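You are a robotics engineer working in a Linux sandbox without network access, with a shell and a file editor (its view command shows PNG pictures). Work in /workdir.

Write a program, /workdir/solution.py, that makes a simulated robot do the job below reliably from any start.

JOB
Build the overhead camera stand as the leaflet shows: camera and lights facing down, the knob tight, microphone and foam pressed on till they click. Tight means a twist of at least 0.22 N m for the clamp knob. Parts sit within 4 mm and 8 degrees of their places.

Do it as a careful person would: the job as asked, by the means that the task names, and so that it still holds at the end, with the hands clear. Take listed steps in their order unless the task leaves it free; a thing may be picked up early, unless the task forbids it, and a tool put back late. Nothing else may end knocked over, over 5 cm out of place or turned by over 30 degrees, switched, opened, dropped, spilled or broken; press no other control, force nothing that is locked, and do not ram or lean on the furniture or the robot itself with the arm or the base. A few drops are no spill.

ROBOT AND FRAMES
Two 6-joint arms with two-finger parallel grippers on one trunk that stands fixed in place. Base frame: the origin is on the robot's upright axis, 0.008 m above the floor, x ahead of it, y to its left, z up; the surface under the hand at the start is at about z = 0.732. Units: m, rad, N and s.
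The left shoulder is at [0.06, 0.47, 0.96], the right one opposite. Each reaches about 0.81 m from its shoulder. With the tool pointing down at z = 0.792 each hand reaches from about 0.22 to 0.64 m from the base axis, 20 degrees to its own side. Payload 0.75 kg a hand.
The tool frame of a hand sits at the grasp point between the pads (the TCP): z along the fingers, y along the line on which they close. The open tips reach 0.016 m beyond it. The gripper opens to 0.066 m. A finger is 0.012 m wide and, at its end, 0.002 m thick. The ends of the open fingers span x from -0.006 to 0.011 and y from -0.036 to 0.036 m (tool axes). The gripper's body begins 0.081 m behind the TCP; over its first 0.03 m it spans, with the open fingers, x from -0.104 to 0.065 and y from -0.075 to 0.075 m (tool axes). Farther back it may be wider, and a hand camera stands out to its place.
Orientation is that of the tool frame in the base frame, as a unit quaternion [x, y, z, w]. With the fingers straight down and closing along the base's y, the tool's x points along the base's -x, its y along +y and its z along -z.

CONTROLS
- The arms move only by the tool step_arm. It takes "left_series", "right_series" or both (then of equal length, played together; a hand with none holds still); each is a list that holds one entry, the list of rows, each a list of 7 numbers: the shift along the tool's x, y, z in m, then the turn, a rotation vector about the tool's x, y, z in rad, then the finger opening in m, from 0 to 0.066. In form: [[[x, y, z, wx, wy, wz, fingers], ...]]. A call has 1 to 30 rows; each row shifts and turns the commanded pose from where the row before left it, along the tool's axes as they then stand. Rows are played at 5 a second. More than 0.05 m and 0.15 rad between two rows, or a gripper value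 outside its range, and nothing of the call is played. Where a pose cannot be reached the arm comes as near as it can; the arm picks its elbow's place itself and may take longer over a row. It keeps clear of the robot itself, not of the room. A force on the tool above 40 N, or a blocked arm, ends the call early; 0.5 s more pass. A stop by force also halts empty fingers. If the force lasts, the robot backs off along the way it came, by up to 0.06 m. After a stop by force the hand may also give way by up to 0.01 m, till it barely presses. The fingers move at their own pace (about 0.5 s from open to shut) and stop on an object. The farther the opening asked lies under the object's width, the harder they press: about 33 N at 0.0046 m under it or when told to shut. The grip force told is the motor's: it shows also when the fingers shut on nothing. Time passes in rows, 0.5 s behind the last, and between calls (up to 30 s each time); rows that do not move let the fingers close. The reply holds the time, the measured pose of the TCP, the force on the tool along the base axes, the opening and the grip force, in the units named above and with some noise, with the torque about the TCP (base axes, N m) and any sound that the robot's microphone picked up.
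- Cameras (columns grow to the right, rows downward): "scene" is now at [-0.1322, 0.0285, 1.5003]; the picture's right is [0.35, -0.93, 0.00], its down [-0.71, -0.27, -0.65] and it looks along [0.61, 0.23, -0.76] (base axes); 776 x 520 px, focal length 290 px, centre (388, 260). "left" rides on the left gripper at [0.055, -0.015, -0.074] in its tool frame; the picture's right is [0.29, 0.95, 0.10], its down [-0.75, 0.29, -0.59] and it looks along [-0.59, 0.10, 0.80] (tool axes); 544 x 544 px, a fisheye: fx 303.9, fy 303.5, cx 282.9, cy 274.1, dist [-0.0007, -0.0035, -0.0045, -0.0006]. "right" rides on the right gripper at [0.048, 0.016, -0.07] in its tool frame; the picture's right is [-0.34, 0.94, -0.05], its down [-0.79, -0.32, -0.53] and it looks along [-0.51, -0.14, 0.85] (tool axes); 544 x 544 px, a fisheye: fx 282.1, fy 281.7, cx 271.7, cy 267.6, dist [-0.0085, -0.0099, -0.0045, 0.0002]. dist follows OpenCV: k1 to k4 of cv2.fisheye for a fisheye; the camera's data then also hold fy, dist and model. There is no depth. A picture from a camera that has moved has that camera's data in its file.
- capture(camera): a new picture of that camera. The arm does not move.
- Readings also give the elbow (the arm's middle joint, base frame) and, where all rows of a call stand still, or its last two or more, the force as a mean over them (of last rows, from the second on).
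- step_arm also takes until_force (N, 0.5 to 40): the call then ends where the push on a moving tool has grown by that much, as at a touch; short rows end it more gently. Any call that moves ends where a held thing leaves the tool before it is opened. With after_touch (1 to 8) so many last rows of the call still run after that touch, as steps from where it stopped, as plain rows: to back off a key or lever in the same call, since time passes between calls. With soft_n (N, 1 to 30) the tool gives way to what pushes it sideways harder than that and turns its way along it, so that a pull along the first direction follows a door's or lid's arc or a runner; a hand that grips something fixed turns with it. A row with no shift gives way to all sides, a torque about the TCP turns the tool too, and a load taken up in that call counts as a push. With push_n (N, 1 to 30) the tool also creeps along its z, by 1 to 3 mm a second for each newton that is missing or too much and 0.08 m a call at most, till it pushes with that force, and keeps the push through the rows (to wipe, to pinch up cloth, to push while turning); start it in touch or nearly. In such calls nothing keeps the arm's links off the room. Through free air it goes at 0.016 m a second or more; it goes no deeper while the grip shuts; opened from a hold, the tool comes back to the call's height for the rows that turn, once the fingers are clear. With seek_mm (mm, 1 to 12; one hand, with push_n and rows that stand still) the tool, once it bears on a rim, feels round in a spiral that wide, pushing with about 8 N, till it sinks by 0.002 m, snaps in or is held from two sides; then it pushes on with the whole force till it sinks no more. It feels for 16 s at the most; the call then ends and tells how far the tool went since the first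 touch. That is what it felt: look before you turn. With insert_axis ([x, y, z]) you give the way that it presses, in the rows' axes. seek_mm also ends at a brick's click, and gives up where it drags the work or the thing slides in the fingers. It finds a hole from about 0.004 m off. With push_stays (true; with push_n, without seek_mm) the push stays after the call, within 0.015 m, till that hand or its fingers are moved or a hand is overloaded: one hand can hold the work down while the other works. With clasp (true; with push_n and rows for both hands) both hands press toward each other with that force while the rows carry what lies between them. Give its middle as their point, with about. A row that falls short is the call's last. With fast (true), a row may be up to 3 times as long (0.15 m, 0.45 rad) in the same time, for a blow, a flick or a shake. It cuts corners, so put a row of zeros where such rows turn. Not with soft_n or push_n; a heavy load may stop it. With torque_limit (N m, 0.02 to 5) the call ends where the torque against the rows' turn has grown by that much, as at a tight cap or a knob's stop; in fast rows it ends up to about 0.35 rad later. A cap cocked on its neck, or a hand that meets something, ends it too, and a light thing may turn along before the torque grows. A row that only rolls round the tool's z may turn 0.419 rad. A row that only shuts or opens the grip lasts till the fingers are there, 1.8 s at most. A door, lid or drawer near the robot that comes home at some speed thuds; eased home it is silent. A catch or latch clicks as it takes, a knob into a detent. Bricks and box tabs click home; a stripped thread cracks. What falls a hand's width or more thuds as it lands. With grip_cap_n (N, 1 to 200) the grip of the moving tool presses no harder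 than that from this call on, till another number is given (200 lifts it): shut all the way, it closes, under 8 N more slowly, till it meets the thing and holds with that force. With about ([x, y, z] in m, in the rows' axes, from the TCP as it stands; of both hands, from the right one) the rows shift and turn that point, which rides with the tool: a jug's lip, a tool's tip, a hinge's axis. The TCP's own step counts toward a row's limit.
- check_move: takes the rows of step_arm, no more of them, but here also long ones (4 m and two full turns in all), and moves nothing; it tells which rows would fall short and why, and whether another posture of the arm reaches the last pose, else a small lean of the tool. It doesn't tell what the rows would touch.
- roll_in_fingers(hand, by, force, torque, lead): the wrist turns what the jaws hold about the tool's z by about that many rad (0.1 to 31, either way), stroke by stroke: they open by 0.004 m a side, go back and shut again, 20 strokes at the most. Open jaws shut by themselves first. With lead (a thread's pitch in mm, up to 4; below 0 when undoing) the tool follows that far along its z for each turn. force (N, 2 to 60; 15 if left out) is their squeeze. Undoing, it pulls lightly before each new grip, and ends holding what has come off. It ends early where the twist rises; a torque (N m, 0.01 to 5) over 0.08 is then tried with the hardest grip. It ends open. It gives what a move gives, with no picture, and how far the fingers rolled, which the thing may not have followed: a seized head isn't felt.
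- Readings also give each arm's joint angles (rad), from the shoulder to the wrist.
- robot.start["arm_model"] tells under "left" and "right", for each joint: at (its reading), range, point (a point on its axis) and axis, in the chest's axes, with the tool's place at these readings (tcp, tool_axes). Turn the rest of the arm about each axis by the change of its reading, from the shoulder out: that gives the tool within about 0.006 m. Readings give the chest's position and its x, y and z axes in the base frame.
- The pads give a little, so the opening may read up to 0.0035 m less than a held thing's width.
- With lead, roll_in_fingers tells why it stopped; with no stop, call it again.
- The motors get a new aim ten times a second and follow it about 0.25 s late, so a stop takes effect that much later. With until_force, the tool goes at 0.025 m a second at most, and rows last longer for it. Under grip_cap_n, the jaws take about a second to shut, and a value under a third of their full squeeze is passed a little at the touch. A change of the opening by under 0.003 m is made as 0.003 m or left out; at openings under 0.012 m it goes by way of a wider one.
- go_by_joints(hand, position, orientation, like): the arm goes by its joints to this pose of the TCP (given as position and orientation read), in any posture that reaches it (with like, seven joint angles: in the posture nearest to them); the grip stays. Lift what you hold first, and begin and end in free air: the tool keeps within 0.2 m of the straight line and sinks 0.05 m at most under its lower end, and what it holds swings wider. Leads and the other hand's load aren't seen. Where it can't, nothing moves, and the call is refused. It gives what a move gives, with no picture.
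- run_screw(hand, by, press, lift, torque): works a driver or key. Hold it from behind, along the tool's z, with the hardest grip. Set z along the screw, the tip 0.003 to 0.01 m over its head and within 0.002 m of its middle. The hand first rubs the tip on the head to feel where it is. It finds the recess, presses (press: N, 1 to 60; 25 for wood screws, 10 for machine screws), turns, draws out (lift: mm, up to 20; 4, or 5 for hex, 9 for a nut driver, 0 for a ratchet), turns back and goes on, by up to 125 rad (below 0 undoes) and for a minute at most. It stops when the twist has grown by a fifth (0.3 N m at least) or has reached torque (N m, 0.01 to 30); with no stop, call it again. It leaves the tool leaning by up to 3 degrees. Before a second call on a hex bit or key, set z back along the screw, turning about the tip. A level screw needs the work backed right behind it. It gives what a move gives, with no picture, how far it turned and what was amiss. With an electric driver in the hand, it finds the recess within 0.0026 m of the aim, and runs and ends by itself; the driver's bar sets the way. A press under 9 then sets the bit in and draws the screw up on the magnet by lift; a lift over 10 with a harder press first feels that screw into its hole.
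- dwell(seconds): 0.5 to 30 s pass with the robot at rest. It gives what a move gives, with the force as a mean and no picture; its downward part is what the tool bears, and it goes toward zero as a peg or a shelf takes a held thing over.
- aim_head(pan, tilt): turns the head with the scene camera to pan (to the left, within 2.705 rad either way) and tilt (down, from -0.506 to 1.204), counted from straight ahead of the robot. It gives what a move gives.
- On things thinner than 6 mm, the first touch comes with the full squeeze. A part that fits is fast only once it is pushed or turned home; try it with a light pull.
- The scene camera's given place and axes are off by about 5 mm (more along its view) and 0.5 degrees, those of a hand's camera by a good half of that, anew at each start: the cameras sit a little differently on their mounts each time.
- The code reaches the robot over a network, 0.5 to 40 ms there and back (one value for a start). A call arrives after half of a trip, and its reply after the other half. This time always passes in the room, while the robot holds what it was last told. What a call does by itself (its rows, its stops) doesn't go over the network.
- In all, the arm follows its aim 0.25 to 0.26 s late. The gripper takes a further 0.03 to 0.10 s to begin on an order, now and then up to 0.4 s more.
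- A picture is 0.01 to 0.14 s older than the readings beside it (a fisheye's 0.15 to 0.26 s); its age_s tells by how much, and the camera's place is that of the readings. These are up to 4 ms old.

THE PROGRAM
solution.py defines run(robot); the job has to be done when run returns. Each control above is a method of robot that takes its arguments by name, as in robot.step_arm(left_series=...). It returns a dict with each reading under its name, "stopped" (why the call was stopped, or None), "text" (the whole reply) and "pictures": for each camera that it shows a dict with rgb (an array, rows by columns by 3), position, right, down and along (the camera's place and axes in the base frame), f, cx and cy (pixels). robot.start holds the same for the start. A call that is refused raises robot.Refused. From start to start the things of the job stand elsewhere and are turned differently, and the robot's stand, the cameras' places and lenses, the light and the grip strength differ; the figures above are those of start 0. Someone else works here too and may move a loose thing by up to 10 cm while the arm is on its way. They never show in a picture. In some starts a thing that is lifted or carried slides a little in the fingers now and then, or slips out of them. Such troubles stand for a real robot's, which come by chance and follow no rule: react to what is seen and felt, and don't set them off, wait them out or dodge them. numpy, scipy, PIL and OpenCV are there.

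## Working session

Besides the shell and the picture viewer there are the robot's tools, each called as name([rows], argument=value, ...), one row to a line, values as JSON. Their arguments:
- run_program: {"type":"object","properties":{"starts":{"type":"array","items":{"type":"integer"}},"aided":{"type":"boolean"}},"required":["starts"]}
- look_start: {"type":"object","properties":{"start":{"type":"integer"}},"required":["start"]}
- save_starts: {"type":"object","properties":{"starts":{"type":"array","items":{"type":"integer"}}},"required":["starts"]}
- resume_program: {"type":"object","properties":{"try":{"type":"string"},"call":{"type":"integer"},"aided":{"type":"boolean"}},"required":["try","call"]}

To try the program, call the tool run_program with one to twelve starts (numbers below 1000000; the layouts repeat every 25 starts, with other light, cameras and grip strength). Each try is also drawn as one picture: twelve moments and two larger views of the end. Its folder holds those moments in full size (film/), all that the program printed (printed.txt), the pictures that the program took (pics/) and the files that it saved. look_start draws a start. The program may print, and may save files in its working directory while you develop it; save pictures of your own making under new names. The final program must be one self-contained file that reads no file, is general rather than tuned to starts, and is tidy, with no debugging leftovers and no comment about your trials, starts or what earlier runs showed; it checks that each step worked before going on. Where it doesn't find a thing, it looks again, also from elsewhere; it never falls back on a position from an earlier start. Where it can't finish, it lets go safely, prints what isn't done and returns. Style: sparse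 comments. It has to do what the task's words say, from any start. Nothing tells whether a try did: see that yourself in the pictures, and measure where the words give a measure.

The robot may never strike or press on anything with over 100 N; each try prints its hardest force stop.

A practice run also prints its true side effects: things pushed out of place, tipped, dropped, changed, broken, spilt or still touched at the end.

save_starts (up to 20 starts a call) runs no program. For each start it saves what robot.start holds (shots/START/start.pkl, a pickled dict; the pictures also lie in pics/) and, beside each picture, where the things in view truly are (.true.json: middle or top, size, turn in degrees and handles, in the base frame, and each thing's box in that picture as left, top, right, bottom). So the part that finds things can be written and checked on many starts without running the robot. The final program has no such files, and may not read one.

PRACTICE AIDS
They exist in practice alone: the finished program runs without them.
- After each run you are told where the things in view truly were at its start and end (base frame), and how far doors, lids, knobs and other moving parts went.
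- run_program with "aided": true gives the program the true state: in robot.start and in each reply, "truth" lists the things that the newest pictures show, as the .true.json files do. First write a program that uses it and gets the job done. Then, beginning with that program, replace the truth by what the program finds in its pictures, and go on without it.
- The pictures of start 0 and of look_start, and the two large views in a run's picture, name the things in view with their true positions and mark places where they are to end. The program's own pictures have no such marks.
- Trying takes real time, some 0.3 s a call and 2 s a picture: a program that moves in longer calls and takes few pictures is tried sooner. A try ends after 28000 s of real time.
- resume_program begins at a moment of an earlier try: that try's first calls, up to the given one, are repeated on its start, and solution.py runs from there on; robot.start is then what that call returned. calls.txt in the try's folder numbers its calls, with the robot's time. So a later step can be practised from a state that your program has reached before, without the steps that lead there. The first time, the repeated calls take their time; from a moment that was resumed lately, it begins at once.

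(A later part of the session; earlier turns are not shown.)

```bash
cd /workdir && cat src/i_find.py src/f_world.py
```

```text
# ---------------------------------------------------------------- finding things

CELL, ABOVE_TABLE = 0.003, 0.018
CHART = np.stack(np.meshgrid(np.arange(0.17, 0.9, CELL), np.arange(-0.72, 0.72, CELL), 0), -1)[:, :, 0]


def chart_of(world, view, floors=()):
    """The view's colours as seen from above, without the known things; the last layer is what isn't bare table."""
    P = apply(inv(view.pose), CHART.reshape(-1, 3) + (world.table_height + ABOVE_TABLE) * Z).reshape(CHART.shape)
    uv = view.project(P)
    seen = view.inside(uv) & (P[..., 2] > 0)
    chart = np.dstack([view.sample(uv, tint.copy(), cv2.INTER_LINEAR) * seen for tint in np.moveaxis(view.tints, 2, 0)[:-1]])
    world.obscure(view, None)
    view.blockers += placed(floors, inv(view.pose))
    covered = np.zeros(seen.shape, np.uint8)
    covered[::2, ::2] = cv2.dilate(chart.max(2), np.ones((3, 3)))[::2, ::2] > 0.15
    covered[covered > 0] = np.concatenate([hidden(view.blockers, np.zeros(3), some, 1.5 * MM)
                                           for some in np.array_split(P[covered > 0], 30)])
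    chart *= 1 - cv2.dilate(covered, np.ones((3, 3)))[..., None]
    return np.dstack([chart, chart.sum(2).clip(0, 1) + 0.6 * ~seen]).astype(np.float32)


def hints(world, chart, thing, most=3):
    """Places where the chart has a patch of the thing's colours and size, the likeliest first."""
    shape, R = thing.shape, thing.rests[0]
    layers = [chart[..., colour].copy() for colour in thing.kind.colours]
    half = int(shape.radius / CELL) + 5
    best = np.zeros(chart.shape[:2], np.float32)
    for S in spins(24 if shape.radius > 0.05 else 3):
        figure = np.zeros((2 * half + 1,) * 2, np.float32)
        for piece in shape.corners:
            outline = ((piece - shape.middle) @ (S[:2, :3] @ R).T / CELL + half).round().astype(np.int32)
            cv2.fillConvexPoly(figure, cv2.convexHull(outline), 1)
        rim = cv2.dilate(figure, np.ones((11, 11))) - cv2.dilate(figure, np.ones((5, 5)))
        shares = np.array([cv2.filter2D(layer, -1, figure / figure.sum()) for layer in layers])
        around = cv2.filter2D(0.7 * sum(layers) + 0.8 * chart[..., -1], -1, rim / rim.sum())
        best = np.maximum(best, np.minimum(shares.sum(0), 0.2 + 4 * shares.min(0)) - around)
    found = []
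    while len(found) < most and best.max() > 0.12:
        row, column = divmod(best.argmax(), best.shape[1])
        found.append((best.max(), CHART[row, column] + (world.table_height + ABOVE_TABLE) * Z))
        cv2.circle(best, (int(column), int(row)), half - 3, 0, -1)
    return found


def lying(thing, point):
    """The ways in which a thing may lie around a point."""
    count = 60 if thing.shape.radius > 0.05 else 24
    for R in thing.rests:
        alike = (thing.kind.sides or count) if abs(R[2, 2]) > 0.999 else 1
        yield from thing.around(point, spins(count)[:count // alike, :3, :3] @ R)


def search(world, view, thing, seeds, reach, doubt=doubt_of(6 * MM, 0.2)):
    """The best match near any of the seed poses, which may be off to the side by reach."""
    world.obscure(view, thing)
    shape, seeds, up = thing.shape, inv(view.pose) @ np.array(list(seeds)), view.pose[2, :3]
    pixel = norm(apply(seeds[0], shape.middle)) / view.focal[0]
    blur = 2 if shape.radius > 45 * pixel and reach > 0.01 and view.lens is not None else 1
    A = adjoint(pose(p=shape.middle))

    def slide(M):
        match = view.slide(shape, M, int(min(reach / pixel, 100)), blur)
        before, after = apply(M, shape.middle), apply(match.M, shape.middle)
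        if unit(after) @ up < -0.45:
            match.M = moved(match.M, after * (before @ up / (after @ up) - 1))
        return match

    def refine(starts):
        matches = [view.fit(shape, M, M, A @ doubt @ A.T, reaches) for M in starts for reaches in ((4, 3, 2), (9, 6, 3, 2))]
        for match in matches:
            match.score *= min(1, 1.8 * match.count / (1 + len(shape.seen_from(inv(match.M)[:3, 3]))))
        return max(matches, key=lambda match: match.score)

    slid = sorted(map(slide, seeds), key=lambda match: -match.score)
    best = refine([seeds[0]] + [match.M for match in slid[:5]])
    if 0.25 < best.score < 0.7 and doubt[3, 3] > 0.01:
        middle = apply(best.M, shape.middle)
        best = refine([best.M] + [turned(best.M, rot(0.4 * axis), middle) for axis in spins(6)[:, :3, 0]])
    return best


LEVEL = doubt_of([0.015, 0.015, 0.02], [0.002, 0.002, 0.1])
FLAT = doubt_of([2 * MM, 2 * MM, 0.2 * MM], [3e-4, 3e-4, 0.005])
PLAIN_FIRST = ("yoke", "boom", "battery", "weight", "foam", "camera", "post", "first light", "second light",
               "microphone", "spacer", "knob", "washer")


class Scout:
    """Moves the cameras about, finds the things and keeps track of them."""

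    def __init__(self, robot):
        self.robot, self.arms = robot, [Arm(robot, "left", 1), Arm(robot, "right", -1)]
        self.things = {name: Thing(name, kind) for name, kind in KIT.items()}
        self.board, self.leaflet, self.base = (self.things[name] for name in ("board", "leaflet", "base"))
        self.parts = [self.things[name] for name in PLAIN_FIRST]
        self.world = World(robot, self.arms, list(self.things.values()))
        self.board_places = self.board_votes = None

    def other(self, arm):
        return self.arms[arm is self.arms[0]]

    def go(self, arm, q, spread=True):
        space = Space(self.world, arm)
        arm.travel(space.route(q), 0.8 if arm.held else 1)
        if spread and not arm.held and arm.opening < WIDEST and space.around_hand(arm.pose, WIDEST) > 4 * MM:
            arm.set_fingers(WIDEST)

    def park(self, *arms):
        for arm in arms:
            if abs(arm.q - arm.home).max() > 0.1:
                self.go(arm, arm.home)

    def position(self, arm, point, distance, **how):
        """Brings a hand's camera to where it sees a point."""
        q = next(Space(self.world, arm).lookouts(point, distance, **how), None)
        if q is None:
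            raise Trouble(f"the {arm.name} hand can't look there")
        self.go(arm, q)

    def look(self, point, distance, arms=None, **how):
        """A picture of a point by the nearest hand that can see it."""
        for arm in arms or sorted(self.arms, key=lambda arm: (bool(arm.held), -arm.side * point[1])):
            with contextlib.suppress(Trouble):
                if not self.other(arm).held:
                    self.park(self.other(arm))
                self.position(arm, point, distance, **how)
                return self.world.capture(arm)
        raise Trouble("no hand can look there")

    def track(self, view, thing, seeds=()):
        """Refines a thing's pose, or finds it near one of the seed poses. Returns None if too little of it shows."""
        match = self.world.match(view, thing)
        good = match.count >= 10 and match.score > 0.42 and match.surprise < 60
        log_match(self.world, view, thing, match, "track", good)
        if len(seeds) and not (good and match.score > 0.64):
            rival = search(self.world, view, thing, seeds, 0.015)
            better = rival.score > match.score + 0.1 and rival.score * rival.count > match.score * match.count
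            log_match(self.world, view, thing, rival, "rival", rival.score > 0.52 and (better or not good))
            if rival.score > 0.52 and (better or not good):
                self.adopt(view, thing, rival, thing.parent)
                return True
        if good:
            self.world.absorb(view, thing, match)
        return bool(good) if good or match.count > 0.6 * len(thing.shape.seen_from(inv(match.M)[:3, 3])) else None

    def adopt(self, view, thing, match, parent=None, doubt=doubt_of(0.01, 0.2)):
        match.M[:3, 3] *= self.world.scale / self.world.drawn_scale
        self.world.put(thing, view.pose @ match.M, doubt, parent)
        self.world.absorb(view, thing, match)

    def recognise(self, view, thing, point, reach, seeds=(), least=0.55):
        """Tries to find the thing lying near a point."""
        world, doubt = self.world, LEVEL if thing is self.base else doubt_of(6 * MM, 0.2)
        match = search(world, view, thing, [*seeds, *lying(thing, point)], reach, doubt)
        T = view.pose @ match.M
        foot = apply(T, thing.shape.points)[:, 2].min() - world.table_height
        rivals = [other for other in self.parts if other.known and other is not thing
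                  and norm(other.middle - apply(T, thing.shape.middle)) < 0.016]
        good = match.score > least and (thing is self.base or -0.012 < foot < 0.04 and all(
            other.parent is None and other.kind.draw is not thing.kind.draw and other.score < match.score for other in rivals))
        log_match(self.world, view, thing, match, "recognise foot %.0f" % (foot / MM), good)
        if good:
            thing.score = match.score
            self.adopt(view, thing, match, doubt=doubt)
            for other in rivals if thing is not self.base else ():
                world.forget(other)
        return good

    def scan(self, view, leave_out=None):
        """Takes in what a view shows, and returns leads to the missing things: strength, place and thing."""
        world, eye, leads = self.world, view.pose[:3, 3], []
        if view.camera in self.arms:
            self.survey(view)
            for thing in [self.base, *self.parts]:
                loose = thing.known and thing.parent is None and thing is not leave_out
                if loose and norm(thing.middle - eye) < 0.27 + 1.5 * thing.shape.radius:
                    world.loosen(thing, doubt_of([0.5 * MM, 0.5 * MM, 0.1 * MM], [3e-4, 3e-4, 0.003]))
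                    if self.track(view, thing) is False and thing.kind.seat:
                        world.forget(thing)
        missing = [thing for thing in self.parts if thing.local is None]
        chart = chart_of(world, view, self.base.solids) if missing else None
        for thing in missing:
            for strength, point in hints(world, chart, thing):
                strength *= self.credit(eye, point)
                if strength > 0.3 and not thing.known and norm(point - eye) < 0.3 + 2 * thing.shape.radius:
                    self.recognise(view, thing, point, 0.02)
                leads.append((strength, point, thing))
        return leads

    def credit(self, eye, point):
        """How likely a patch of colour is a missing part rather than the leaflet or the room."""
        on_leaflet = hidden(self.leaflet.solids, eye, point[None], 0.025)[0]
        return (0.4 if on_leaflet else 1) * (0.4 if depth_in(self.board.solids, point[None])[0] < -0.09 else 1)

    def find(self, wanted):
        """Follows up the head's and the hands' leads, and combs the table, till the wanted things are known."""
        if all(thing.known for thing in wanted):
            return True
        self.park(*self.arms)
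        leads = self.scan(self.world.capture(self.world.head))
        leads += [(0.7, point, thing) for thing in wanted for point in thing.trail[-2:]]
        for strength, floor, xs, ys in ((0.42, self.board, (-0.27, 0, 0.27), (0.02,)),
                                        (0.34, self.base, (-0.05, 0.05), (-0.11, -0.04)),
                                        (0.3, self.board, (-0.4, -0.14, 0.14, 0.4), (-0.13, 0.16))):
            leads += [(strength, apply(floor.pose, (x, y, 0.02 if floor is self.base else 0.01)), None) for x in xs for y in ys]
        visited = [self.base.middle + Z]
        while len(visited) < 36 and (missing := [thing for thing in wanted if not thing.known]):
            leads = [(strength, point, thing) for strength, point, thing in leads if thing in [None, *missing]
                     and strength > 0.1 and norm(point - visited, axis=1).min() > 0.04]
            if not leads:
                break
            points = np.array([lead[1] for lead in leads])
            taken = [s for thing in self.parts if thing.known for s in thing.solids] + ROOM
            worth = np.where(depth_in(taken, points - 4 * MM * Z) > -6 * MM, 0.2, 1) * [lead[0] for lead in leads]
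            visited.append(points[np.argmax(worth - 0.3 * norm((points - visited[-1])[:, :2], axis=1))])
            log("lead", visited[-1], [(round(float(l[0]), 2), l[2] and l[2].name) for l in leads if (l[1] == visited[-1]).all()])
            try:
                view = self.look(visited[-1], 0.23, elevation=65 * DEG)
            except Trouble:
                continue
            leads += self.scan(view)
            for thing in missing if len(missing) < 3 else ():
                if not thing.known:
                    self.recognise(view, thing, visited[-1], 0.06, least=0.62)
        return all(thing.known for thing in wanted)

    def calibrate(self, arm):
        """Learns the errors of an arm and its camera from the fingers and from three views of the base."""
        world, base = self.world, self.base
        world.sight_fingers(world.capture(arm))
        outward, good = heading(base.middle - arm.shoulder[:3, 3]), 0
        for distance, elevation, side in 2 * ((0.28, 55, 0), (0.2, 40, 0.6), (0.22, 70, -0.8), (0.3, 45, -0.4)):
            view = self.look(base.middle, distance, [arm], elevation=elevation * DEG, bearing=outward + side)
            good += self.track(view, base) or self.recognise(view, base, base.middle, 0.11, [base.pose])
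            if good == 3:
                return view.balance(view.spots(base.shape, inv(view.pose) @ base.pose)[0])
        raise Trouble(f"the {arm.name} camera doesn't show the base")

    def prepare(self):
        world, base = self.world, self.base
        for arm in self.arms:
            arm.resync()
            arm.travel([arm.home])
        for pan, tilt in ((0, 0.9), (0.2, 0.8), (-0.2, 1.0)):
            view = world.aim_head(pan, tilt)
            view.balance(view.project(apply(inv(view.pose), [(0.1, y, 0.74) for y in np.linspace(-0.3, 0.3, 25)])))
            if any(self.recognise(view, base, point + 0.025 * Z, 0.03, least=0.48)
                   for _, point in hints(world, chart_of(world, view), base, 5)):
                break
        else:
            raise Trouble("can't find the base")
        world.put(base, base.pose, LEVEL)
        for arm in self.arms:
            world.table_height = base.pose[2, 3] - 8 * MM
            self.calibrate(arm)
        self.track(view, base)
        view.balance(view.spots(base.shape, inv(view.pose) @ base.pose)[0])
        self.furnish(view)
        log("prepared: scale", world.scale, "table", world.table_height, [a.offsets * 1000 for a in self.arms], [a.white for a in self.arms])
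        self.park(*self.arms)

    def furnish(self, view):
        """Finds the leaflet and the board in the head's picture."""
        world, eye, (x, y, _) = self.world, view.pose[:3, 3], self.base.middle
        world.table_height = z = self.base.pose[2, 3] - 8 * MM * world.scale
        seeds = [moved(turn(2, yaw * DEG), [0.7, 0, z + up]) for yaw in range(-114, -65, 8) for up in (-0.03, 0, 0.03)]
        T = view.pose @ search(world, view, self.leaflet, seeds, 0.3, doubt_of(0.04, [0.003, 0.003, 0.1])).M
        self.leaflet.size = np.clip((z - eye[2]) / (T[2, 3] - eye[2]), 0.85, 1.15)
        world.redraw()
        world.put(self.leaflet, moved(T, (self.leaflet.size - 1) * (T[:3, 3] - eye)), LEVEL)
        seeds = [moved(turn(2, yaw * DEG), [x + 0.05, y, self.base.pose[2, 3]]) for yaw in np.arange(-108, -71, 1.5)]
        self.board.local = view.pose @ search(world, view, self.board, seeds, 0.13, 16 * FLAT).M
        grid = np.array(np.meshgrid(np.arange(-18, 19, 3), np.arange(-75, 76, 3), np.linspace(-2, 2, 7))).reshape(3, -1).T
        self.board_places = self.board.pose @ moved(turn(2, grid[:, 2] * DEG), grid * [MM, MM, 0])
        self.board_votes = 30.0 * (abs(grid[:, 1]) < 10) - norm(grid, axis=1) / 10
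        log_view(view, [self.board, self.leaflet, self.base], "furnish")

    def survey(self, view):
        """Adds a hand's view to the votes on where the faint board and its ribs lie."""
        world, board = self.world, self.board
        self.board_places[:, 2, 3] = self.base.pose[2, 3]
        self.board_votes += view.sweep(board.shape, self.board_places)
        M = inv(view.pose) @ self.board_places[self.board_votes.argmax()]
        world.obscure(view, board)
        board.local = view.pose @ view.fit(board.shape, M, M, FLAT, (4, 3, 2)).M
        world.table_height = self.base.pose[2, 3] - 8 * MM * world.scale
        log("    board", board.pose[:3, 3], heading(board.pose[:3, 0]) / DEG)


# ---------------------------------------------------------------- what is known

class Thing:
    def __init__(self, name, kind):
        self.name, self.kind = name, kind
        self.parent, self.local, self.shape, self.size = None, None, None, 1.0
        self.tried, self.trail, self.score, self.clicked = [], [], 0.0, False

    @property
    def known(self):
        return self.local is not None and (not isinstance(self.parent, Thing) or self.parent.known)

    @property
    def pose(self):
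        return self.local if self.parent is None else self.parent.pose @ self.local

    @property
    def middle(self):
        return apply(self.pose, self.shape.middle)

    @property
    def solids(self):
        return placed(self.shape.solids, self.pose)

    @property
    def twins(self):
        """The turns of the part that make no difference."""
        centre = pose(p=self.shape.middle * Z)
        return centre @ self.kind.twins @ inv(centre)

    def rests(self):
        """The rotations in which the part can lie, the steadiest first."""
        pieces = self.shape.corners
        centre = np.average([piece.mean(0) for piece in pieces], 0, [ConvexHull(piece).volume for piece in pieces])
        planes = np.unique(ConvexHull(self.shape.points).equations.round(6), axis=0)
        heights = -(planes[:, :3] @ centre + planes[:, 3])
        steady = (depth_in([planes], centre + heights[:, None] * planes[:, :3]) > -1e-5) & (heights < 3 * heights.min())
        ups = []
        for up in -planes[steady, :3][np.argsort(heights[steady])]:
            if all(angle(self.kind.twins[:, :3, :3] @ up, other).min() > 0.3 for other in ups):
                ups.append(up)
        return [swing(up, Z) for up in ups] if self.kind.seat else [np.eye(3)]

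    def mistrust(self, grasp):
        """A cost on grasps like those that were tried already."""
        return sum(1.5 * np.exp(-((self.twins @ T - grasp)[:, :3] ** 2 @ [5, 5, 5, 1e4]).sum(1).min()) for T in self.tried)

    def around(self, point, R):
        """The pose with this rotation that has the part's middle at the point."""
        return pose(R, point - R @ self.shape.middle)

    def rides_on(self, other):
        return self is other or self.parent is other or isinstance(self.parent, Thing) and self.parent.rides_on(other)


def doubt_of(shift, spin):
    return np.diag(np.r_[np.broadcast_to(shift, 3), np.broadcast_to(spin, 3)] ** 2)


SLACK = doubt_of(0.6 * MM, 0.0025)


class World:
    """A Kalman filter over the arms' errors, the kit's scale and the things' poses on their parents."""

    def __init__(self, robot, arms, things):
        self.robot, self.arms, self.things, self.head = robot, arms, things, Head()
        keys = [(arm, field) for arm in arms for field in ("offsets", "root", "slack", "mount")]
        keys += [(self.head, "mount")] + [(thing, "local") for thing in things]
        self.slot = {key: slice(6 * i + 1, 6 * i + 7) for i, key in enumerate(keys)}
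        self.P = np.zeros((6 * len(keys) + 1,) * 2)
        self.P[0, 0] = 0.03 ** 2
        self.scale, self.drawn_scale, self.table_height = 0.97, None, 0.74
        self.last_seen, self.rest = {arm: arm.q for arm in arms}, None
        for arm in arms:
            self.add((arm, "offsets"), doubt_of([0.02, 0.01, 0.012], [0.045, 0.035, 0.03]))
            self.add((arm, "root"), doubt_of(1.5 * MM, 0.002))
            self.add((arm, "slack"), SLACK)
            self.add((arm, "mount"), doubt_of(2.6 * MM, 0.006))
        self.redraw()

    def add(self, key, doubt):
        self.P[self.slot[key], self.slot[key]] += doubt

    def redraw(self):
        self.drawn_scale = self.scale
        for thing in self.things:
            thing.shape = Shape(self.scale * thing.size, thing.kind.pitch)
            thing.kind.draw(thing.shape)
            thing.shape.finish()

    def put(self, thing, T, doubt, parent=None):
        """Forgets what was known of a thing and starts from pose T."""
        for arm in self.arms:
            arm.held = thing if arm is parent else None if arm.held is thing else arm.held
        thing.parent, thing.local = parent, T if parent is None else inv(parent.pose) @ T
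        slot = self.slot[thing, "local"]
        self.P[slot], self.P[:, slot] = 0, 0
        self.loosen(thing, doubt)

    def forget(self, thing):
        if thing.known:
            thing.trail.append(np.r_[thing.middle[:2], self.table_height + 0.02])
        self.put(thing, None, doubt_of(0, 0))

    def loosen(self, thing, doubt, pivot=None):
        A = adjoint(pose(p=thing.shape.middle if pivot is None else pivot))
        A[:, 5] *= thing.kind.sides > 0
        self.add((thing, "local"), A @ doubt @ A.T)

    def effect(self, owner, frame):
        """How the state moves an arm's tool or a thing, as a step in the axes of frame."""
        J, back = np.zeros((6, len(self.P))), inv(frame)
        while isinstance(owner, Thing):
            J[:, self.slot[owner, "local"]] = adjoint(back @ owner.pose)
            owner = owner.parent
        if owner in self.arms:
            frames = owner.frames(owner.q)
            J[:, self.slot[owner, "offsets"]] = np.array([adjoint(back @ F)[:, 3 + a] for F, a in zip(frames, AXES)]).T
            J[:, self.slot[owner, "root"]] = adjoint(back @ owner.root)
            J[:, self.slot[owner, "slack"]] = adjoint(back @ frames[-1])
        return J

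    def aim_head(self, pan, tilt):
        self.robot.aim_head(pan=pan, tilt=tilt)
        self.head.mount = None
        self.add((self.head, "mount"), doubt_of([0.005, 0.005, 0.01], 0.009))
        return self.capture(self.head)

    def capture(self, arm):
        """A picture taken at rest, since it is older than the readings."""
        if any(each.reply is not self.rest for each in self.arms):
            self.rest = self.robot.dwell(seconds=0.5)
            for each in self.arms:
                each.read(self.rest)
        picture = self.robot.capture(camera=arm.name)["pictures"][arm.name]
        if arm is self.head:
            arm.mount = camera_pose(picture) if arm.mount is None else arm.mount
            return View(picture, arm)
        kept = np.exp(-norm((arm.q - self.last_seen[arm]) * [2, 2, 2, 1, 1, 1]))
        slot = self.slot[arm, "slack"]
        self.P[slot] *= kept
        self.P[:, slot] *= kept
        self.P[slot, slot] += (1 - kept ** 2) * SLACK
        arm.slack, self.last_seen[arm] = step(kept * gap(np.eye(4), arm.slack)), arm.q
        return View(picture, arm)

    def obscure(self, view, thing):
        """Tells the view what may hide the thing."""
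        solids = [s for t in self.things if t.known and t is not thing for s in placed(t.shape.solids[t.kind.floors:], t.pose)]
        solids += [s for arm in self.arms if arm is not view.camera for s in arm_solids(arm, arm.q)]
        view.blockers = view.fingers + placed(solids, inv(view.pose))

    def expect(self, view, thing):
        """Where a fresh view should show the thing, how that depends on the state, and its covariance."""
        T, camera = thing.pose, view.pose
        M = inv(camera) @ T
        J = self.effect(thing, T) - self.effect(view.camera, T)
        J[:, self.slot[view.camera, "mount"]] = -adjoint(inv(M))
        J[:3, 0] = inv(M)[:3, 3]
        M[:3, 3] *= self.drawn_scale / self.scale
        self.obscure(view, thing)
        return M, J, J @ self.P @ J.T + doubt_of(0.02 * MM, 1e-4)

    def match(self, view, thing):
        M, _, S = self.expect(view, thing)
        e, _, normal = view.edges(thing.shape, M)
        if len(e) < 6:
            return Match(M)
        slopes = view.slopes(M, e[:, :3], normal)[1]
        spread = np.sqrt(np.percentile(((slopes @ S) * slopes).sum(1), 85))
        tries = [(M, (3, 2, 2))]
        if spread > 1:
            tries.append((M, (7, 4, 3, 2)))
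        if spread > 2.5:
            start = view.slide(thing.shape, M, int(min(3 * spread, 60))).M
            tries += [(start, (4, 3, 2)), (start, (11, 7, 4, 3, 2))]
        if spread > 10:
            starts = [view.slide(thing.shape, start, 100, 2).M for start in turn(2, [0, -0.09, 0.09]) @ M]
            tries += [(start, (40, 25, 25, 15, 15, 9, 5, 3, 2)) for start in [M, *starts]]
        matches = [view.fit(thing.shape, start, M, S, reaches) for start, reaches in tries]
        for match in matches:
            d = gap(M, match.M)
            match.surprise = d @ np.linalg.solve(S, d)
        return max(matches, key=lambda match: match.score * min(1, match.count / len(e)) - 0.002 * match.surprise)

    def absorb(self, view, thing, match):
        M, J, S = self.expect(view, thing)
        self.update(J, S, gap(M, match.M), match.information)

    def pin(self, thing, change, information):
        """Takes it as measured that a thing's pose on its parent is off by this step."""
        J = np.eye(len(self.P))[self.slot[thing, "local"]]
        S = J @ self.P @ J.T + doubt_of(0.02 * MM, 1e-4)
        self.update(J, S, np.linalg.solve(np.linalg.inv(S) + information, information @ change), information)

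    def update(self, J, S, change, information):
        gain = self.P @ J.T @ np.linalg.inv(S)
        self.P -= gain @ (S - np.linalg.inv(np.linalg.inv(S) + information)) @ gain.T
        self.P = (self.P + self.P.T) / 2
        dx = gain @ change
        self.scale *= 1 + dx[0]
        for (owner, field), slot in self.slot.items():
            value = getattr(owner, field)
            if value is not None:
                setattr(owner, field, value + dx[slot] if field == "offsets" else value @ step(dx[slot]))
        if abs(self.scale / self.drawn_scale - 1) > 0.002:
            self.redraw()

    def sight_fingers(self, view):
        """Corrects the camera's place on its hand by the look of the fingers."""
        arm, shape = view.camera, finger_shape(view.camera.width)
        M, J = inv(arm.mount), np.zeros((6, len(self.P)))
        J[:, self.slot[arm, "mount"]] = -adjoint(arm.mount)
        S = J @ self.P @ J.T + doubt_of(0.1 * MM, 0.001)
        view.blockers = []
        match = max((view.fit(shape, start, M, S, reaches) for start in (M, view.slide(shape, M, 30).M)
                     for reaches in ((4, 3, 2), (16, 10, 6, 3, 2))), key=lambda match: match.score)
        view.blockers = view.fingers
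        if match.score > 0.4:
            self.update(J, S, gap(M, match.M), match.information / 4)
        return match


def arm_solids(arm, q):
    """The arm's hand and forearm as convex solids in the base frame."""
    frames = arm.frames(q)
    hand, forearm = finger_shape(arm.width), Shape(1)
    for limits in (((-22, 22), (-75, 75), (-108, -80)), ((20, 66), (-26, 26), (-98, -62)),
                   ((-104, -20), (-22, 22), (-140, -96)), ((-30, 30), (-30, 30), (-230, -108))):
        hand.solid(list(itertools.product(*limits)))
    forearm.solid(list(itertools.product((-30, 30), (-30, 30), (-30, 300))))
    return placed(hand.solids, frames[-1]) + placed(forearm.solids, frames[2])
```

```bash
cd /workdir && cat src/d_view.py src/e_arm.py
```

```text
# ---------------------------------------------------------------- pictures

def camera_pose(picture):
    axes = np.stack([picture["right"], picture["down"], picture["along"]], 1)
    return pose(Rotation.from_matrix(axes).as_matrix(), picture["position"])


class Match:
    """A shape's pose in a camera's frame, with the share of its edges and colours that were found there."""

    def __init__(self, M, score=0.0, count=0, information=None):
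        self.M, self.score, self.count, self.information, self.surprise = M, score, count, information, 0.0


class Head:
    name, q = "scene", None

    def __init__(self):
        self.mount, self.white = None, np.ones(3)

    def eye(self, _):
        return self.mount


class View:
    def __init__(self, picture, camera):
        self.camera, self.q, self.lens = camera, camera.q, picture.get("dist")
        self.focal = np.array([picture["f"], picture.get("fy", picture["f"])])
        self.centre = np.array([picture["cx"], picture["cy"]])
        self.image = cv2.GaussianBlur(picture["rgb"].astype(np.float32), (0, 0), 0.7)
        self.size = np.array(self.image.shape[1::-1])
        self.fingers = [] if self.q is None else placed(finger_shape(camera.width).solids, inv(camera.mount))
        self.blockers = self.fingers
        self.grains = {}

    @property
    def pose(self):
        return self.camera.eye(self.q)

    def balance(self, uv):
        """Takes the camera's colour cast from places that are mostly grey."""
        pixels = self.sample(uv[None])[0].clip(1)
        self.camera.white = np.median(pixels / pixels.mean(1, keepdims=True), 0)

    def tints(self):
        """How well each pixel shows each of the colours, from 0 to 1."""
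        rgb = self.image / self.camera.white.astype(np.float32)
        red, green, blue = np.moveaxis(np.log(rgb + 7), 2, 0)
        warm, gold, hue, light = red - green, green - blue, red - blue, np.log(rgb.mean(2) + 1)
        light += 1.2 * hue - np.median(np.r_[4.8, light[(hue > 0.3) & (hue < 0.8) & (light > 4)]])
        grey = ramp(np.minimum(warm, gold), -0.25, -0.12)
        bright = [ramp(warm, 0.75, 1.05), ramp(warm, 0.36, 0.52) * ramp(warm, 1.3, 1.05) * ramp(gold, 0.1, 0.25),
                  ramp(gold, 0.58, 0.8) * ramp(abs(warm - 0.22), 0.4, 0.27),
                  ramp(warm, -0.05, -0.22) * ramp(gold, 0, 0.2), ramp(gold, -0.12, -0.28)]
        neutral = grey * ramp(hue, 0.38, 0.24)
        return np.dstack([grey * ramp(hue, 0.8, 0.55) * ramp(light, 0.2, -0.1), neutral * ramp(light, -0.1, 0.12),
                          *bright, np.maximum(neutral, 0.45 * (1 - np.max(bright, 0)))])

    def project(self, P):
        if self.lens is None:
            return P[..., :2] / np.maximum(P[..., 2:], 1e-3) * self.focal + self.centre
        r = np.hypot(P[..., 0], P[..., 1])
        t = np.arctan2(r, P[..., 2])
        bent = t * np.polyval([*self.lens[::-1], 1], t * t)
        return P[..., :2] * (bent / np.maximum(r, 1e-9))[..., None] * self.focal + self.centre

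    def inside(self, uv):
        within = (uv > 4).all(-1) & (uv < self.size - 5).all(-1)
        return within if self.lens is None else within & (norm((uv - self.centre) / self.focal, axis=-1) < 0.95)

    def sample(self, uv, image=None, mode=cv2.INTER_CUBIC):
        uv = uv.astype(np.float32)
        return cv2.remap(self.image if image is None else image, uv[..., 0], uv[..., 1], mode,
                         borderMode=cv2.BORDER_REPLICATE)

    def shows(self, P):
        return self.inside(self.project(P)) & (P[:, 2] > 0.01) & ~hidden(self.blockers, np.zeros(3), P, 0.7 * MM)

    def edges(self, shape, M, fine=True):
        """The visible edge samples, their places in the picture and their normals there. Fine ones include the grid."""
        e = shape.seen_from(inv(M)[:3, 3])
        e = e[self.shows(apply(M, e[:, :3])) & (fine | (e[:, 12] < 1))]
        uv = self.project(apply(M, e[:, :3]))
        return e, uv, unit(self.project(apply(M, e[:, :3] + 1e-4 * e[:, 3:6])) - uv)[:, ::-1] * [1, -1]

    def crossings(self, e, uv, normal, reach):
        """The three clearest edges across each sample: their offsets in pixels and their weights."""
        offsets = np.arange(-reach - 3, reach + 4)
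        along = normal[:, None, ::-1] * [-1, 1]
        profile = sum(self.sample(uv[:, None] + offsets[:, None] * normal[:, None] + k * along)
                      for k in (-1.5, 0, 1.5)) / 3
        light = np.maximum(profile.mean(2), 0)
        ridge = 1.3 * np.maximum(2 * light[:, 2:-2] - light[:, :-4] - light[:, 4:], 0)
        change = np.where(e[:, 12:13] > 0, ridge, norm(profile[:, 3:-1] - profile[:, 1:-3], axis=2))
        a, b, c = change[:, :-2], change[:, 1:-1], change[:, 2:]
        place = offsets[3:-3] + np.clip((a - c) / np.minimum(2 * (a - 2 * b + c), -1e-6), -0.5, 0.5)
        contrast = (b / (5 + 0.06 * light[:, 3:-3])) ** 2
        weight = ((b > a) & (b >= c)) * contrast / (1 + contrast) * np.sqrt(b / (b.max(1, keepdims=True) + 1e-6))
        best = np.argsort(-weight, 1)[:, :3]
        return np.take_along_axis(place, best, 1), np.take_along_axis(weight, best, 1)

    def slopes(self, M, points, normal):
        P = apply(M, points)
        uv = self.project(P)
        g = np.stack([((self.project(P + 1e-5 * axis) - uv) * normal).sum(1) for axis in M[:3, :3].T], 1) / 1e-5
        return uv, np.c_[g, np.cross(points, g)]

    def fit(self, shape, M, expected, doubt, reaches):
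        """Pulls the shape's edges onto the picture's, against a prior pose with covariance doubt."""
        prior = np.linalg.inv(doubt)
        for reach in reaches:
            e, start, normal = self.edges(shape, M, reach < 5)
            if len(e) < 6:
                return Match(M)
            offsets, weights = self.crossings(e, start, normal, reach)
            for spread in reach * np.array([0.6, 0.45, 0.3, 0.3]):
                uv, J = self.slopes(M, e[:, :3], normal)
                misses = offsets - ((uv - start) * normal).sum(1)[:, None]
                trust = weights * np.exp(-0.5 * (misses / spread) ** 2)
                pick = np.arange(len(e)), trust.argmax(1)
                W = trust[pick] / (1.5 * spread) ** 2 / (1 + (e[:, 13] / MM) ** 2)
                H = J.T @ (J * W[:, None])
                M = M @ step(np.linalg.solve(H + prior, J.T @ (W * misses[pick]) + prior @ gap(M, expected)))
        score = trust[pick].mean() * min(1, 0.4 + 0.8 * self.agreement(shape, M)[0])
        H *= 60 / (60 + len(e))
        depth_doubt = np.r_[shape.middle - inv(M)[:3, 3], 0, 0, 0] * 0.3 * MM / shape.radius
        pull = H @ depth_doubt
        return Match(M, score, len(e), H - np.outer(pull, pull) / (1 + pull @ depth_doubt))

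    def spots(self, shape, M):
        """The visible colour spots: their places in the picture, their colours and their weights."""
        s, eye = shape.spots, inv(M)[:3, 3]
        facing = (unit(eye - s[:, :3]) * s[:, 3:6]).sum(1)
        seen = (facing > 0.25) & self.shows(apply(M, s[:, :3])) & ~hidden(shape.solids, eye, s[:, :3] + MM * s[:, 3:6], 0)
        return self.project(apply(M, s[seen, :3])), s[seen, 6].astype(int), facing[seen]

    def agreement(self, shape, M, shifts=np.zeros((1, 2))):
        uv, colours, weights = self.spots(shape, M)
        u, v = np.clip(uv + shifts[:, None] + 0.5, 0, self.size - 1).astype(int).T
        glare = self.image[v, u, 1] > 240
        return (weights @ np.maximum(self.tints[v, u, colours[:, None]], 0.6 * glare) + 0.4) / (weights.sum() + 0.5)

    def directions(self, blur):
        """The picture's edges as doubled-angle vectors."""
        if blur not in self.grains:
            image = cv2.GaussianBlur(self.image, (0, 0), 0.6 * blur)
            scale = (24 + 0.32 * image.mean(2, keepdims=True)) / blur ** 0.5
            gx, gy = cv2.Sobel(image, -1, 1, 0) / scale, cv2.Sobel(image, -1, 0, 1) / scale
            xx, yy, xy = (gx * gx).sum(2), (gy * gy).sum(2), (gx * gy).sum(2)
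            grain = np.dstack([xx - yy, 2 * xy]) / (1 + xx + yy)[..., None]
            self.grains[blur] = cv2.GaussianBlur(grain, (0, 0), 1.2 * blur)
        return self.grains[blur]

    def sweep(self, shape, poses):
        """How well the edges of a wooden shape agree with the picture's in each of the poses."""
        M, scores = inv(self.pose) @ poses, []
        e = shape.seen_from(inv(M[len(M) // 2])[:3, 3])
        e = e[norm(apply(M[len(M) // 2], e[:, :3]), axis=1) < 0.45]
        covered = cv2.dilate(cv2.erode(self.tints[..., :-1].max(2), np.ones((5, 5))), np.ones((17, 17)))
        grain = self.directions(2) * (1 - covered.astype(np.float32))[..., None]
        for some in np.array_split(M, 12):
            uv, ahead = (self.project(apply(some, e[:, :3] + k * e[:, 3:6])) for k in (0, MM))
            u, v = np.moveaxis(unit(ahead - uv), 2, 0)
            found = self.sample(uv, grain, cv2.INTER_NEAREST) * self.inside(uv)[..., None] if len(e) else uv
            scores.extend((found[..., 0] * (v * v - u * u) - 2 * found[..., 1] * u * v).sum(1))
        return np.array(scores)

    def slide(self, shape, M, reach, blur=1):
        """Shifts the shape across the picture to where its edges and colours agree best."""
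        e, uv, n = (a[::max(1, len(a) // 150)] for a in self.edges(shape, M, False))
        if len(e) < 6:
            return Match(M)
        marks = 2 * blur * np.arange(-(reach // (2 * blur)), reach // (2 * blur) + 1)
        shifts = np.stack(np.meshgrid(marks, marks), -1).reshape(-1, 2)
        found = self.sample(uv + shifts[:, None], self.directions(blur), cv2.INTER_NEAREST)
        scores = found.reshape(len(shifts), -1) @ np.c_[n[:, 0] ** 2 - n[:, 1] ** 2, 2 * n[:, 0] * n[:, 1]].ravel()
        scores = scores / (len(e) + 8) * (0.3 + 0.7 * self.agreement(shape, M, shifts))
        middle = apply(M, e[:, :3].mean(0))
        J = (self.project(middle + 1e-5 * np.eye(3)) - self.project(middle)).T / 1e-5
        return Match(moved(M, np.linalg.pinv(J) @ shifts[scores.argmax()]), scores.max(), len(e))


# ---------------------------------------------------------------- arms

AXES = (2, 1, 1, 2, 1, 2)
LINKS = np.array([(0, 0, 0), (0, 0, 0), (0.05955, 0, 0.3), (0, 0, 0.3), (0, 0, 0), (0, 0, 0), (0, 0, 0.1998)])
LOWEST = np.array([-3.04, -1.8, 0.42, -3.04, -1.8, -3.04])
HIGHEST = np.array([3.04, 1.2, 3.0, 3.04, 2.17, 3.04])
DOWN = pose(np.diag([-1.0, 1, -1]))
WIDEST = 0.066
PINCH = np.array([3.5, 0, 12]) * MM
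JERKINESS = np.array([1.0, 1.3, 2.2, 0.9, 1.3, 1.2]) * 1e-3
STIFFNESS = np.array([100, 300, 230, 30, 50, 30])
PLAY = np.array([(0, 6), (0, 0), (9, 7.5), (0, 2.7), (3, 2.3), (0, 4)]) * 1e-3     # each joint's sag and dead band
PLAY_PER_REACH = np.outer(np.arange(6) == 1, [0.045, 0.027])


def chain(root, q):
    """The frames of the six joints and of the tool."""
    frames = [root]
    for j, axis in enumerate(AXES):
        frames.append(frames[-1] @ moved(turn(axis, q[..., j]), LINKS[j]))
    return frames[1:] + [frames[-1] @ pose(p=LINKS[6])]


def twists(frames, point):
    """How each joint shifts a point of the hand and turns it, in the base's axes."""
    return np.array([np.r_[np.cross(F[:3, a], point - F[:3, 3]), F[:3, a]] for F, a in zip(frames, AXES)]).T


def solve_chain(T):
    """Joint angles for tool poses given from the shoulder: [..., wrist bent down or up, joint]."""
    upper, fore, kink = norm(LINKS[2]), norm(LINKS[3]), np.arctan2(LINKS[2, 0], LINKS[2, 2])
    wrist = apply(T, -LINKS[6])
    cosine = ((wrist ** 2).sum(-1) - upper ** 2 - fore ** 2) / (2 * upper * fore)
    bend = np.arccos(np.clip(cosine, -1, 1))
    q0, q2 = heading(wrist), bend + kink
    q1 = (np.arctan2(norm(wrist[..., :2], axis=-1), wrist[..., 2]) - kink
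          - np.arctan2(fore * np.sin(bend), upper + fore * np.cos(bend)))
    M = turn(1, -q1 - q2) @ turn(2, -q0) @ T
    q = np.stack([q0, q1, q2, heading(M[..., 2]), np.arccos(np.clip(M[..., 2, 2], -1, 1)),
                  np.arctan2(M[..., 2, 1], -M[..., 2, 0])], -1)
    return np.stack([q, wrap(q * [1, 1, 1, 1, -1, 1] + [0, 0, 0, np.pi, 0, np.pi])], -2)


def strain(q):
    """How awkward a posture is; infinite where the arm can't work in it."""
    room = np.minimum(q - LOWEST, HIGHEST - q).min(-1)
    cost = (np.maximum(0.9 - q[..., 2], 0) / 0.3) ** 2 + (np.maximum(0.55 - abs(q[..., 4]), 0) / 0.2) ** 2
    cost = cost + (np.maximum(0.2 - room, 0) / 0.12) ** 2 + (q[..., 3] / 2.2) ** 4
    return np.where((room > 0.04) & (abs(q[..., 4]) > 0.18), cost, np.inf)


class Arm:
    def __init__(self, robot, name, side):
        self.robot, self.name, self.side = robot, name, side
        self.shoulder, self.signs = pose(p=[0.06, 0.47 * side, 0.96]), np.array([-side, 1, 1, -side, 1, -side])
        self.home = np.array([-0.1 * side, -0.45, 1.85, 0, 1.5, 0])
        self.held, self.grasp, self.intent, self.white = None, None, [], np.ones(3)
        self.read(robot.start)
        self.command, self.opening = self.q.copy(), WIDEST
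        self.mount = inv(self.rated(self.q)) @ camera_pose(robot.start["pictures"][name])
        self.offsets, self.root, self.slack = np.zeros(6), self.shoulder, np.eye(4)
        self.own_play, self.play_doubt = PLAY.copy(), np.tile(np.diag([3e-3, 1.5e-3]) ** 2, (6, 1, 1))

    def read(self, reply):
        """Takes in a reply; the tool's position refines the coarsely rounded joint angles."""
        q = np.delete(reply[self.name + "_joint angles"], 2) * self.signs
        frames = chain(self.shoulder, q)
        J = twists(frames, frames[-1][:3, 3])[:3]
        self.q = q + J.T @ np.linalg.solve(J @ J.T + 0.04 * np.eye(3), reply[self.name + "_position"] - frames[-1][:3, 3])
        self.width, self.force = reply[self.name + "_width"], np.array(reply[self.name + "_wrist_force"])
        self.torque, self.reply = np.array(reply[self.name + "_ft_torque"]), reply
        if self.held and any(sound in str(reply.get("heard")) for sound in ("snap", "click")):
            self.held.clicked = True

    def play(self, q):
        return (self.own_play + PLAY_PER_REACH * norm(chain(np.eye(4), q)[3][:2, 3])).T

    def rated(self, q):
        return chain(self.shoulder, q)[-1]

    def frames(self, q):
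        frames = chain(self.root, q + self.offsets)
        return frames[:-1] + [frames[-1] @ self.slack]

    @property
    def pose(self):
        return self.frames(self.q)[-1]

    @property
    def pinch(self):
        return apply(self.pose, PINCH)

    def eye(self, q):
        return self.frames(q)[-1] @ self.mount

    def postures(self, T):
        return solve_chain(inv(self.root) @ T @ inv(self.slack)) - self.offsets

    def joints(self, T, near):
        both = self.postures(T)
        both = near + wrap(both - near)
        return both[abs(both - near).sum(1).argmin()]

    def line(self, q, T, pitch=0.01):
        """The joint angles along the straight way from posture q to pose T."""
        start = self.frames(q)[-1]
        d = gap(start, T)
        count = int(np.ceil(max(norm(d[:3]) / pitch, norm(d[3:]) / min(0.1, 8 * pitch), 1e-3)))
        path = [q]
        for k in range(count):
            path.append(self.joints(start @ step(d * (k + 1) / count), path[-1]))

    def send(self, commands, opening=None, **options):
        self.opening = self.opening if opening is None else float(np.clip(opening, 0, WIDEST))
        run_up = np.linspace(self.command, commands[0], 2 + int(abs(commands[0] - self.command).sum() / 0.07))
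        commands = np.vstack([run_up[1:-1], commands])
        poses = self.rated(np.vstack([self.command, commands]))
        rows = [gap(A, B).tolist() + [self.opening] for A, B in zip(poses, poses[1:])]
        for first in range(0, len(rows), 30):
            try:
                self.read(self.robot.step_arm(**{self.name + "_series": [rows[first:first + 30]]}, **options))
            except self.robot.Refused as refusal:
                raise Trouble(f"the {self.name} arm's move was refused: {refusal}") from refusal
            self.command = commands[:first + 30][-1].copy()
            if self.reply["stopped"] or "out of reach" in self.reply["text"]:
                reason = self.reply["stopped"] or "out of reach"
                self.resync()
                raise Trouble(f"the {self.name} arm stopped: {reason}")

    def resync(self):
        """Gives the arm a known aim that holds it where it is without straining."""
        self.command = self.q - self.play(self.q)[0]
        T = self.rated(self.command)
        like = np.insert(self.command * self.signs, 2, 0)
        try:
            self.read(self.robot.go_by_joints(hand=self.name, position=T[:3, 3].tolist(), like=like.tolist(),
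                                              orientation=Rotation.from_matrix(T[:3, :3]).as_quat().tolist()))
        except self.robot.Refused:
            self.play_doubt[:, 0, 0] += 0.01 ** 2

    def set_fingers(self, opening, force=200):
        self.send(np.array([self.command] * 2), opening, grip_cap_n=force)

    def travel(self, stops, speed=1.0):
        """Moves briskly through joint postures."""
        sag, band = self.play(stops[-1])
        stops = np.vstack([self.command, np.array(stops) - sag])
        stops[1:] += np.clip(np.diff(stops, axis=0), -band, band)
        fine = np.vstack([np.linspace(a, b, 40, endpoint=False) for a, b in zip(stops, stops[1:])] + [stops[-1]])
        T = self.rated(fine)
        D = inv(T[:-1]) @ T[1:]
        effort = np.max([norm(D[:, :3, 3], axis=1) / 0.045, norm(rotvec(D[:, :3, :3]), axis=1) / 0.14,
                         abs(np.diff(fine, axis=0)).max(1) / 0.2], 0)
        to_corner = abs(np.cumsum(effort)[:, None] - np.cumsum(effort)[39::40]).min(1)
        along = np.r_[0, np.cumsum(effort * (1 + 2 * np.exp(-to_corner / 0.6)) / speed + 1e-9)]
        count = int(along[-1] + 3)
        pace = np.minimum(1, np.minimum(np.arange(count) / 2 + 0.5, np.arange(count)[::-1] / 3 + 1 / 6))
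        marks = np.cumsum(pace) / pace.sum() * along[-1]
        self.play_doubt[:, 0, 0] = np.maximum(self.play_doubt[:, 0, 0], 2.5e-3 ** 2)
        self.own_play += 0.2 * (PLAY - self.own_play)
        self.send(np.array([np.interp(marks, along, joint) for joint in fine.T]).T)
        self.resync()

    def follow(self, path, free=True, **options):
        """Plays a slow joint path, leading each joint by its friction. In free air the friction is learned."""
        if (path[1:] < LOWEST - 0.01).any() or (path[1:] > HIGHEST + 0.01).any():
            raise Trouble(f"the {self.name} arm can't reach there")
        before, ways = self.q, []
        for k in range(len(path) - 1):
            ahead = path[k + 1:] - path[k]
            first = ahead[(abs(ahead) > 7e-4).argmax(0), range(6)]
            ways.append(np.where(abs(first) > 7e-4, np.sign(first), ways[-1] if ways else 0))
        ways = np.array([0.8 * ways[0]] + ways)
        sag, band = self.play(path[-1])
        self.send(path - sag + ways * band, **options)
        for j in np.flatnonzero(ways[-1] * free):
            way, stuck = ways[-1, j], abs(self.q[j] - before[j]) < 7e-4
            P, h = self.play_doubt[j], np.array([1, -way])
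            P[0, 0] += (1.2e-3 if stuck else 0.7e-3) ** 2
            gain = P @ h / (h @ P @ h + JERKINESS[j] ** 2)
            self.own_play[j] += gain * np.clip(self.q[j] - path[-1, j] - stuck * way * 5e-4, -0.012, 0.012)
            P -= np.outer(gain, h @ P)

    def glide(self, T, speed=0.05, free=True):
        path = self.line(self.q, T, speed / 5)
        self.follow(np.vstack([path[:-1], 0.25 * path[-2] + 0.75 * path[-1], path[-1]]), free)

    def relax(self):
        self.follow(np.array([self.q, self.q]), free=False)

    def push(self, point, force):
        """Loads the soft joints so that a point of the hand presses with about this force and no other."""
        sag, band = self.play(self.q)
        lead = twists(self.frames(self.q), point)[:3].T @ force / STIFFNESS
        self.send(np.linspace(self.command, self.q - sag + lead + np.clip(3 * lead, -band, band), 4)[1:])

    def error(self, T, point):
        """The shift of a point of the hand and the turn that would bring the tool to T, in the base's axes."""
        now = self.pose
        return np.r_[apply(T, point) - apply(now, point), rotvec(T[:3, :3] @ now[:3, :3].T)]

    def settle(self, T, point, across, up, twist, tries=8):
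        """Nudges the fewest and finest joints that bring a point of the hand within the tolerances."""
        weight = 1 / np.array([across, across, up, twist, twist, twist])
        for _ in range(tries):
            error = self.error(T, point) * weight
            if max(norm(error[:2]), abs(error[2]), norm(error[3:])) < 1:
                return True
            J = twists(self.frames(self.q), apply(self.pose, point)) * weight[:, None]
            choices = []
            for used in list(itertools.product((0, 1), repeat=6))[1:]:
                A = J * used
                dq = np.linalg.solve(A.T @ A + np.eye(6) / 0.05 ** 2, A.T @ error)
                dq = np.sign(dq) * np.maximum(abs(dq), 1e-3) * used
                choices.append((((error - J @ dq) ** 2).sum() + ((A * JERKINESS) ** 2).sum(), dq))
            dq = min(choices, key=lambda choice: choice[0])[1]
            self.follow(np.linspace(self.q, self.q + dq, 2 + int(abs(dq).max() / 0.015)))
        return False
```

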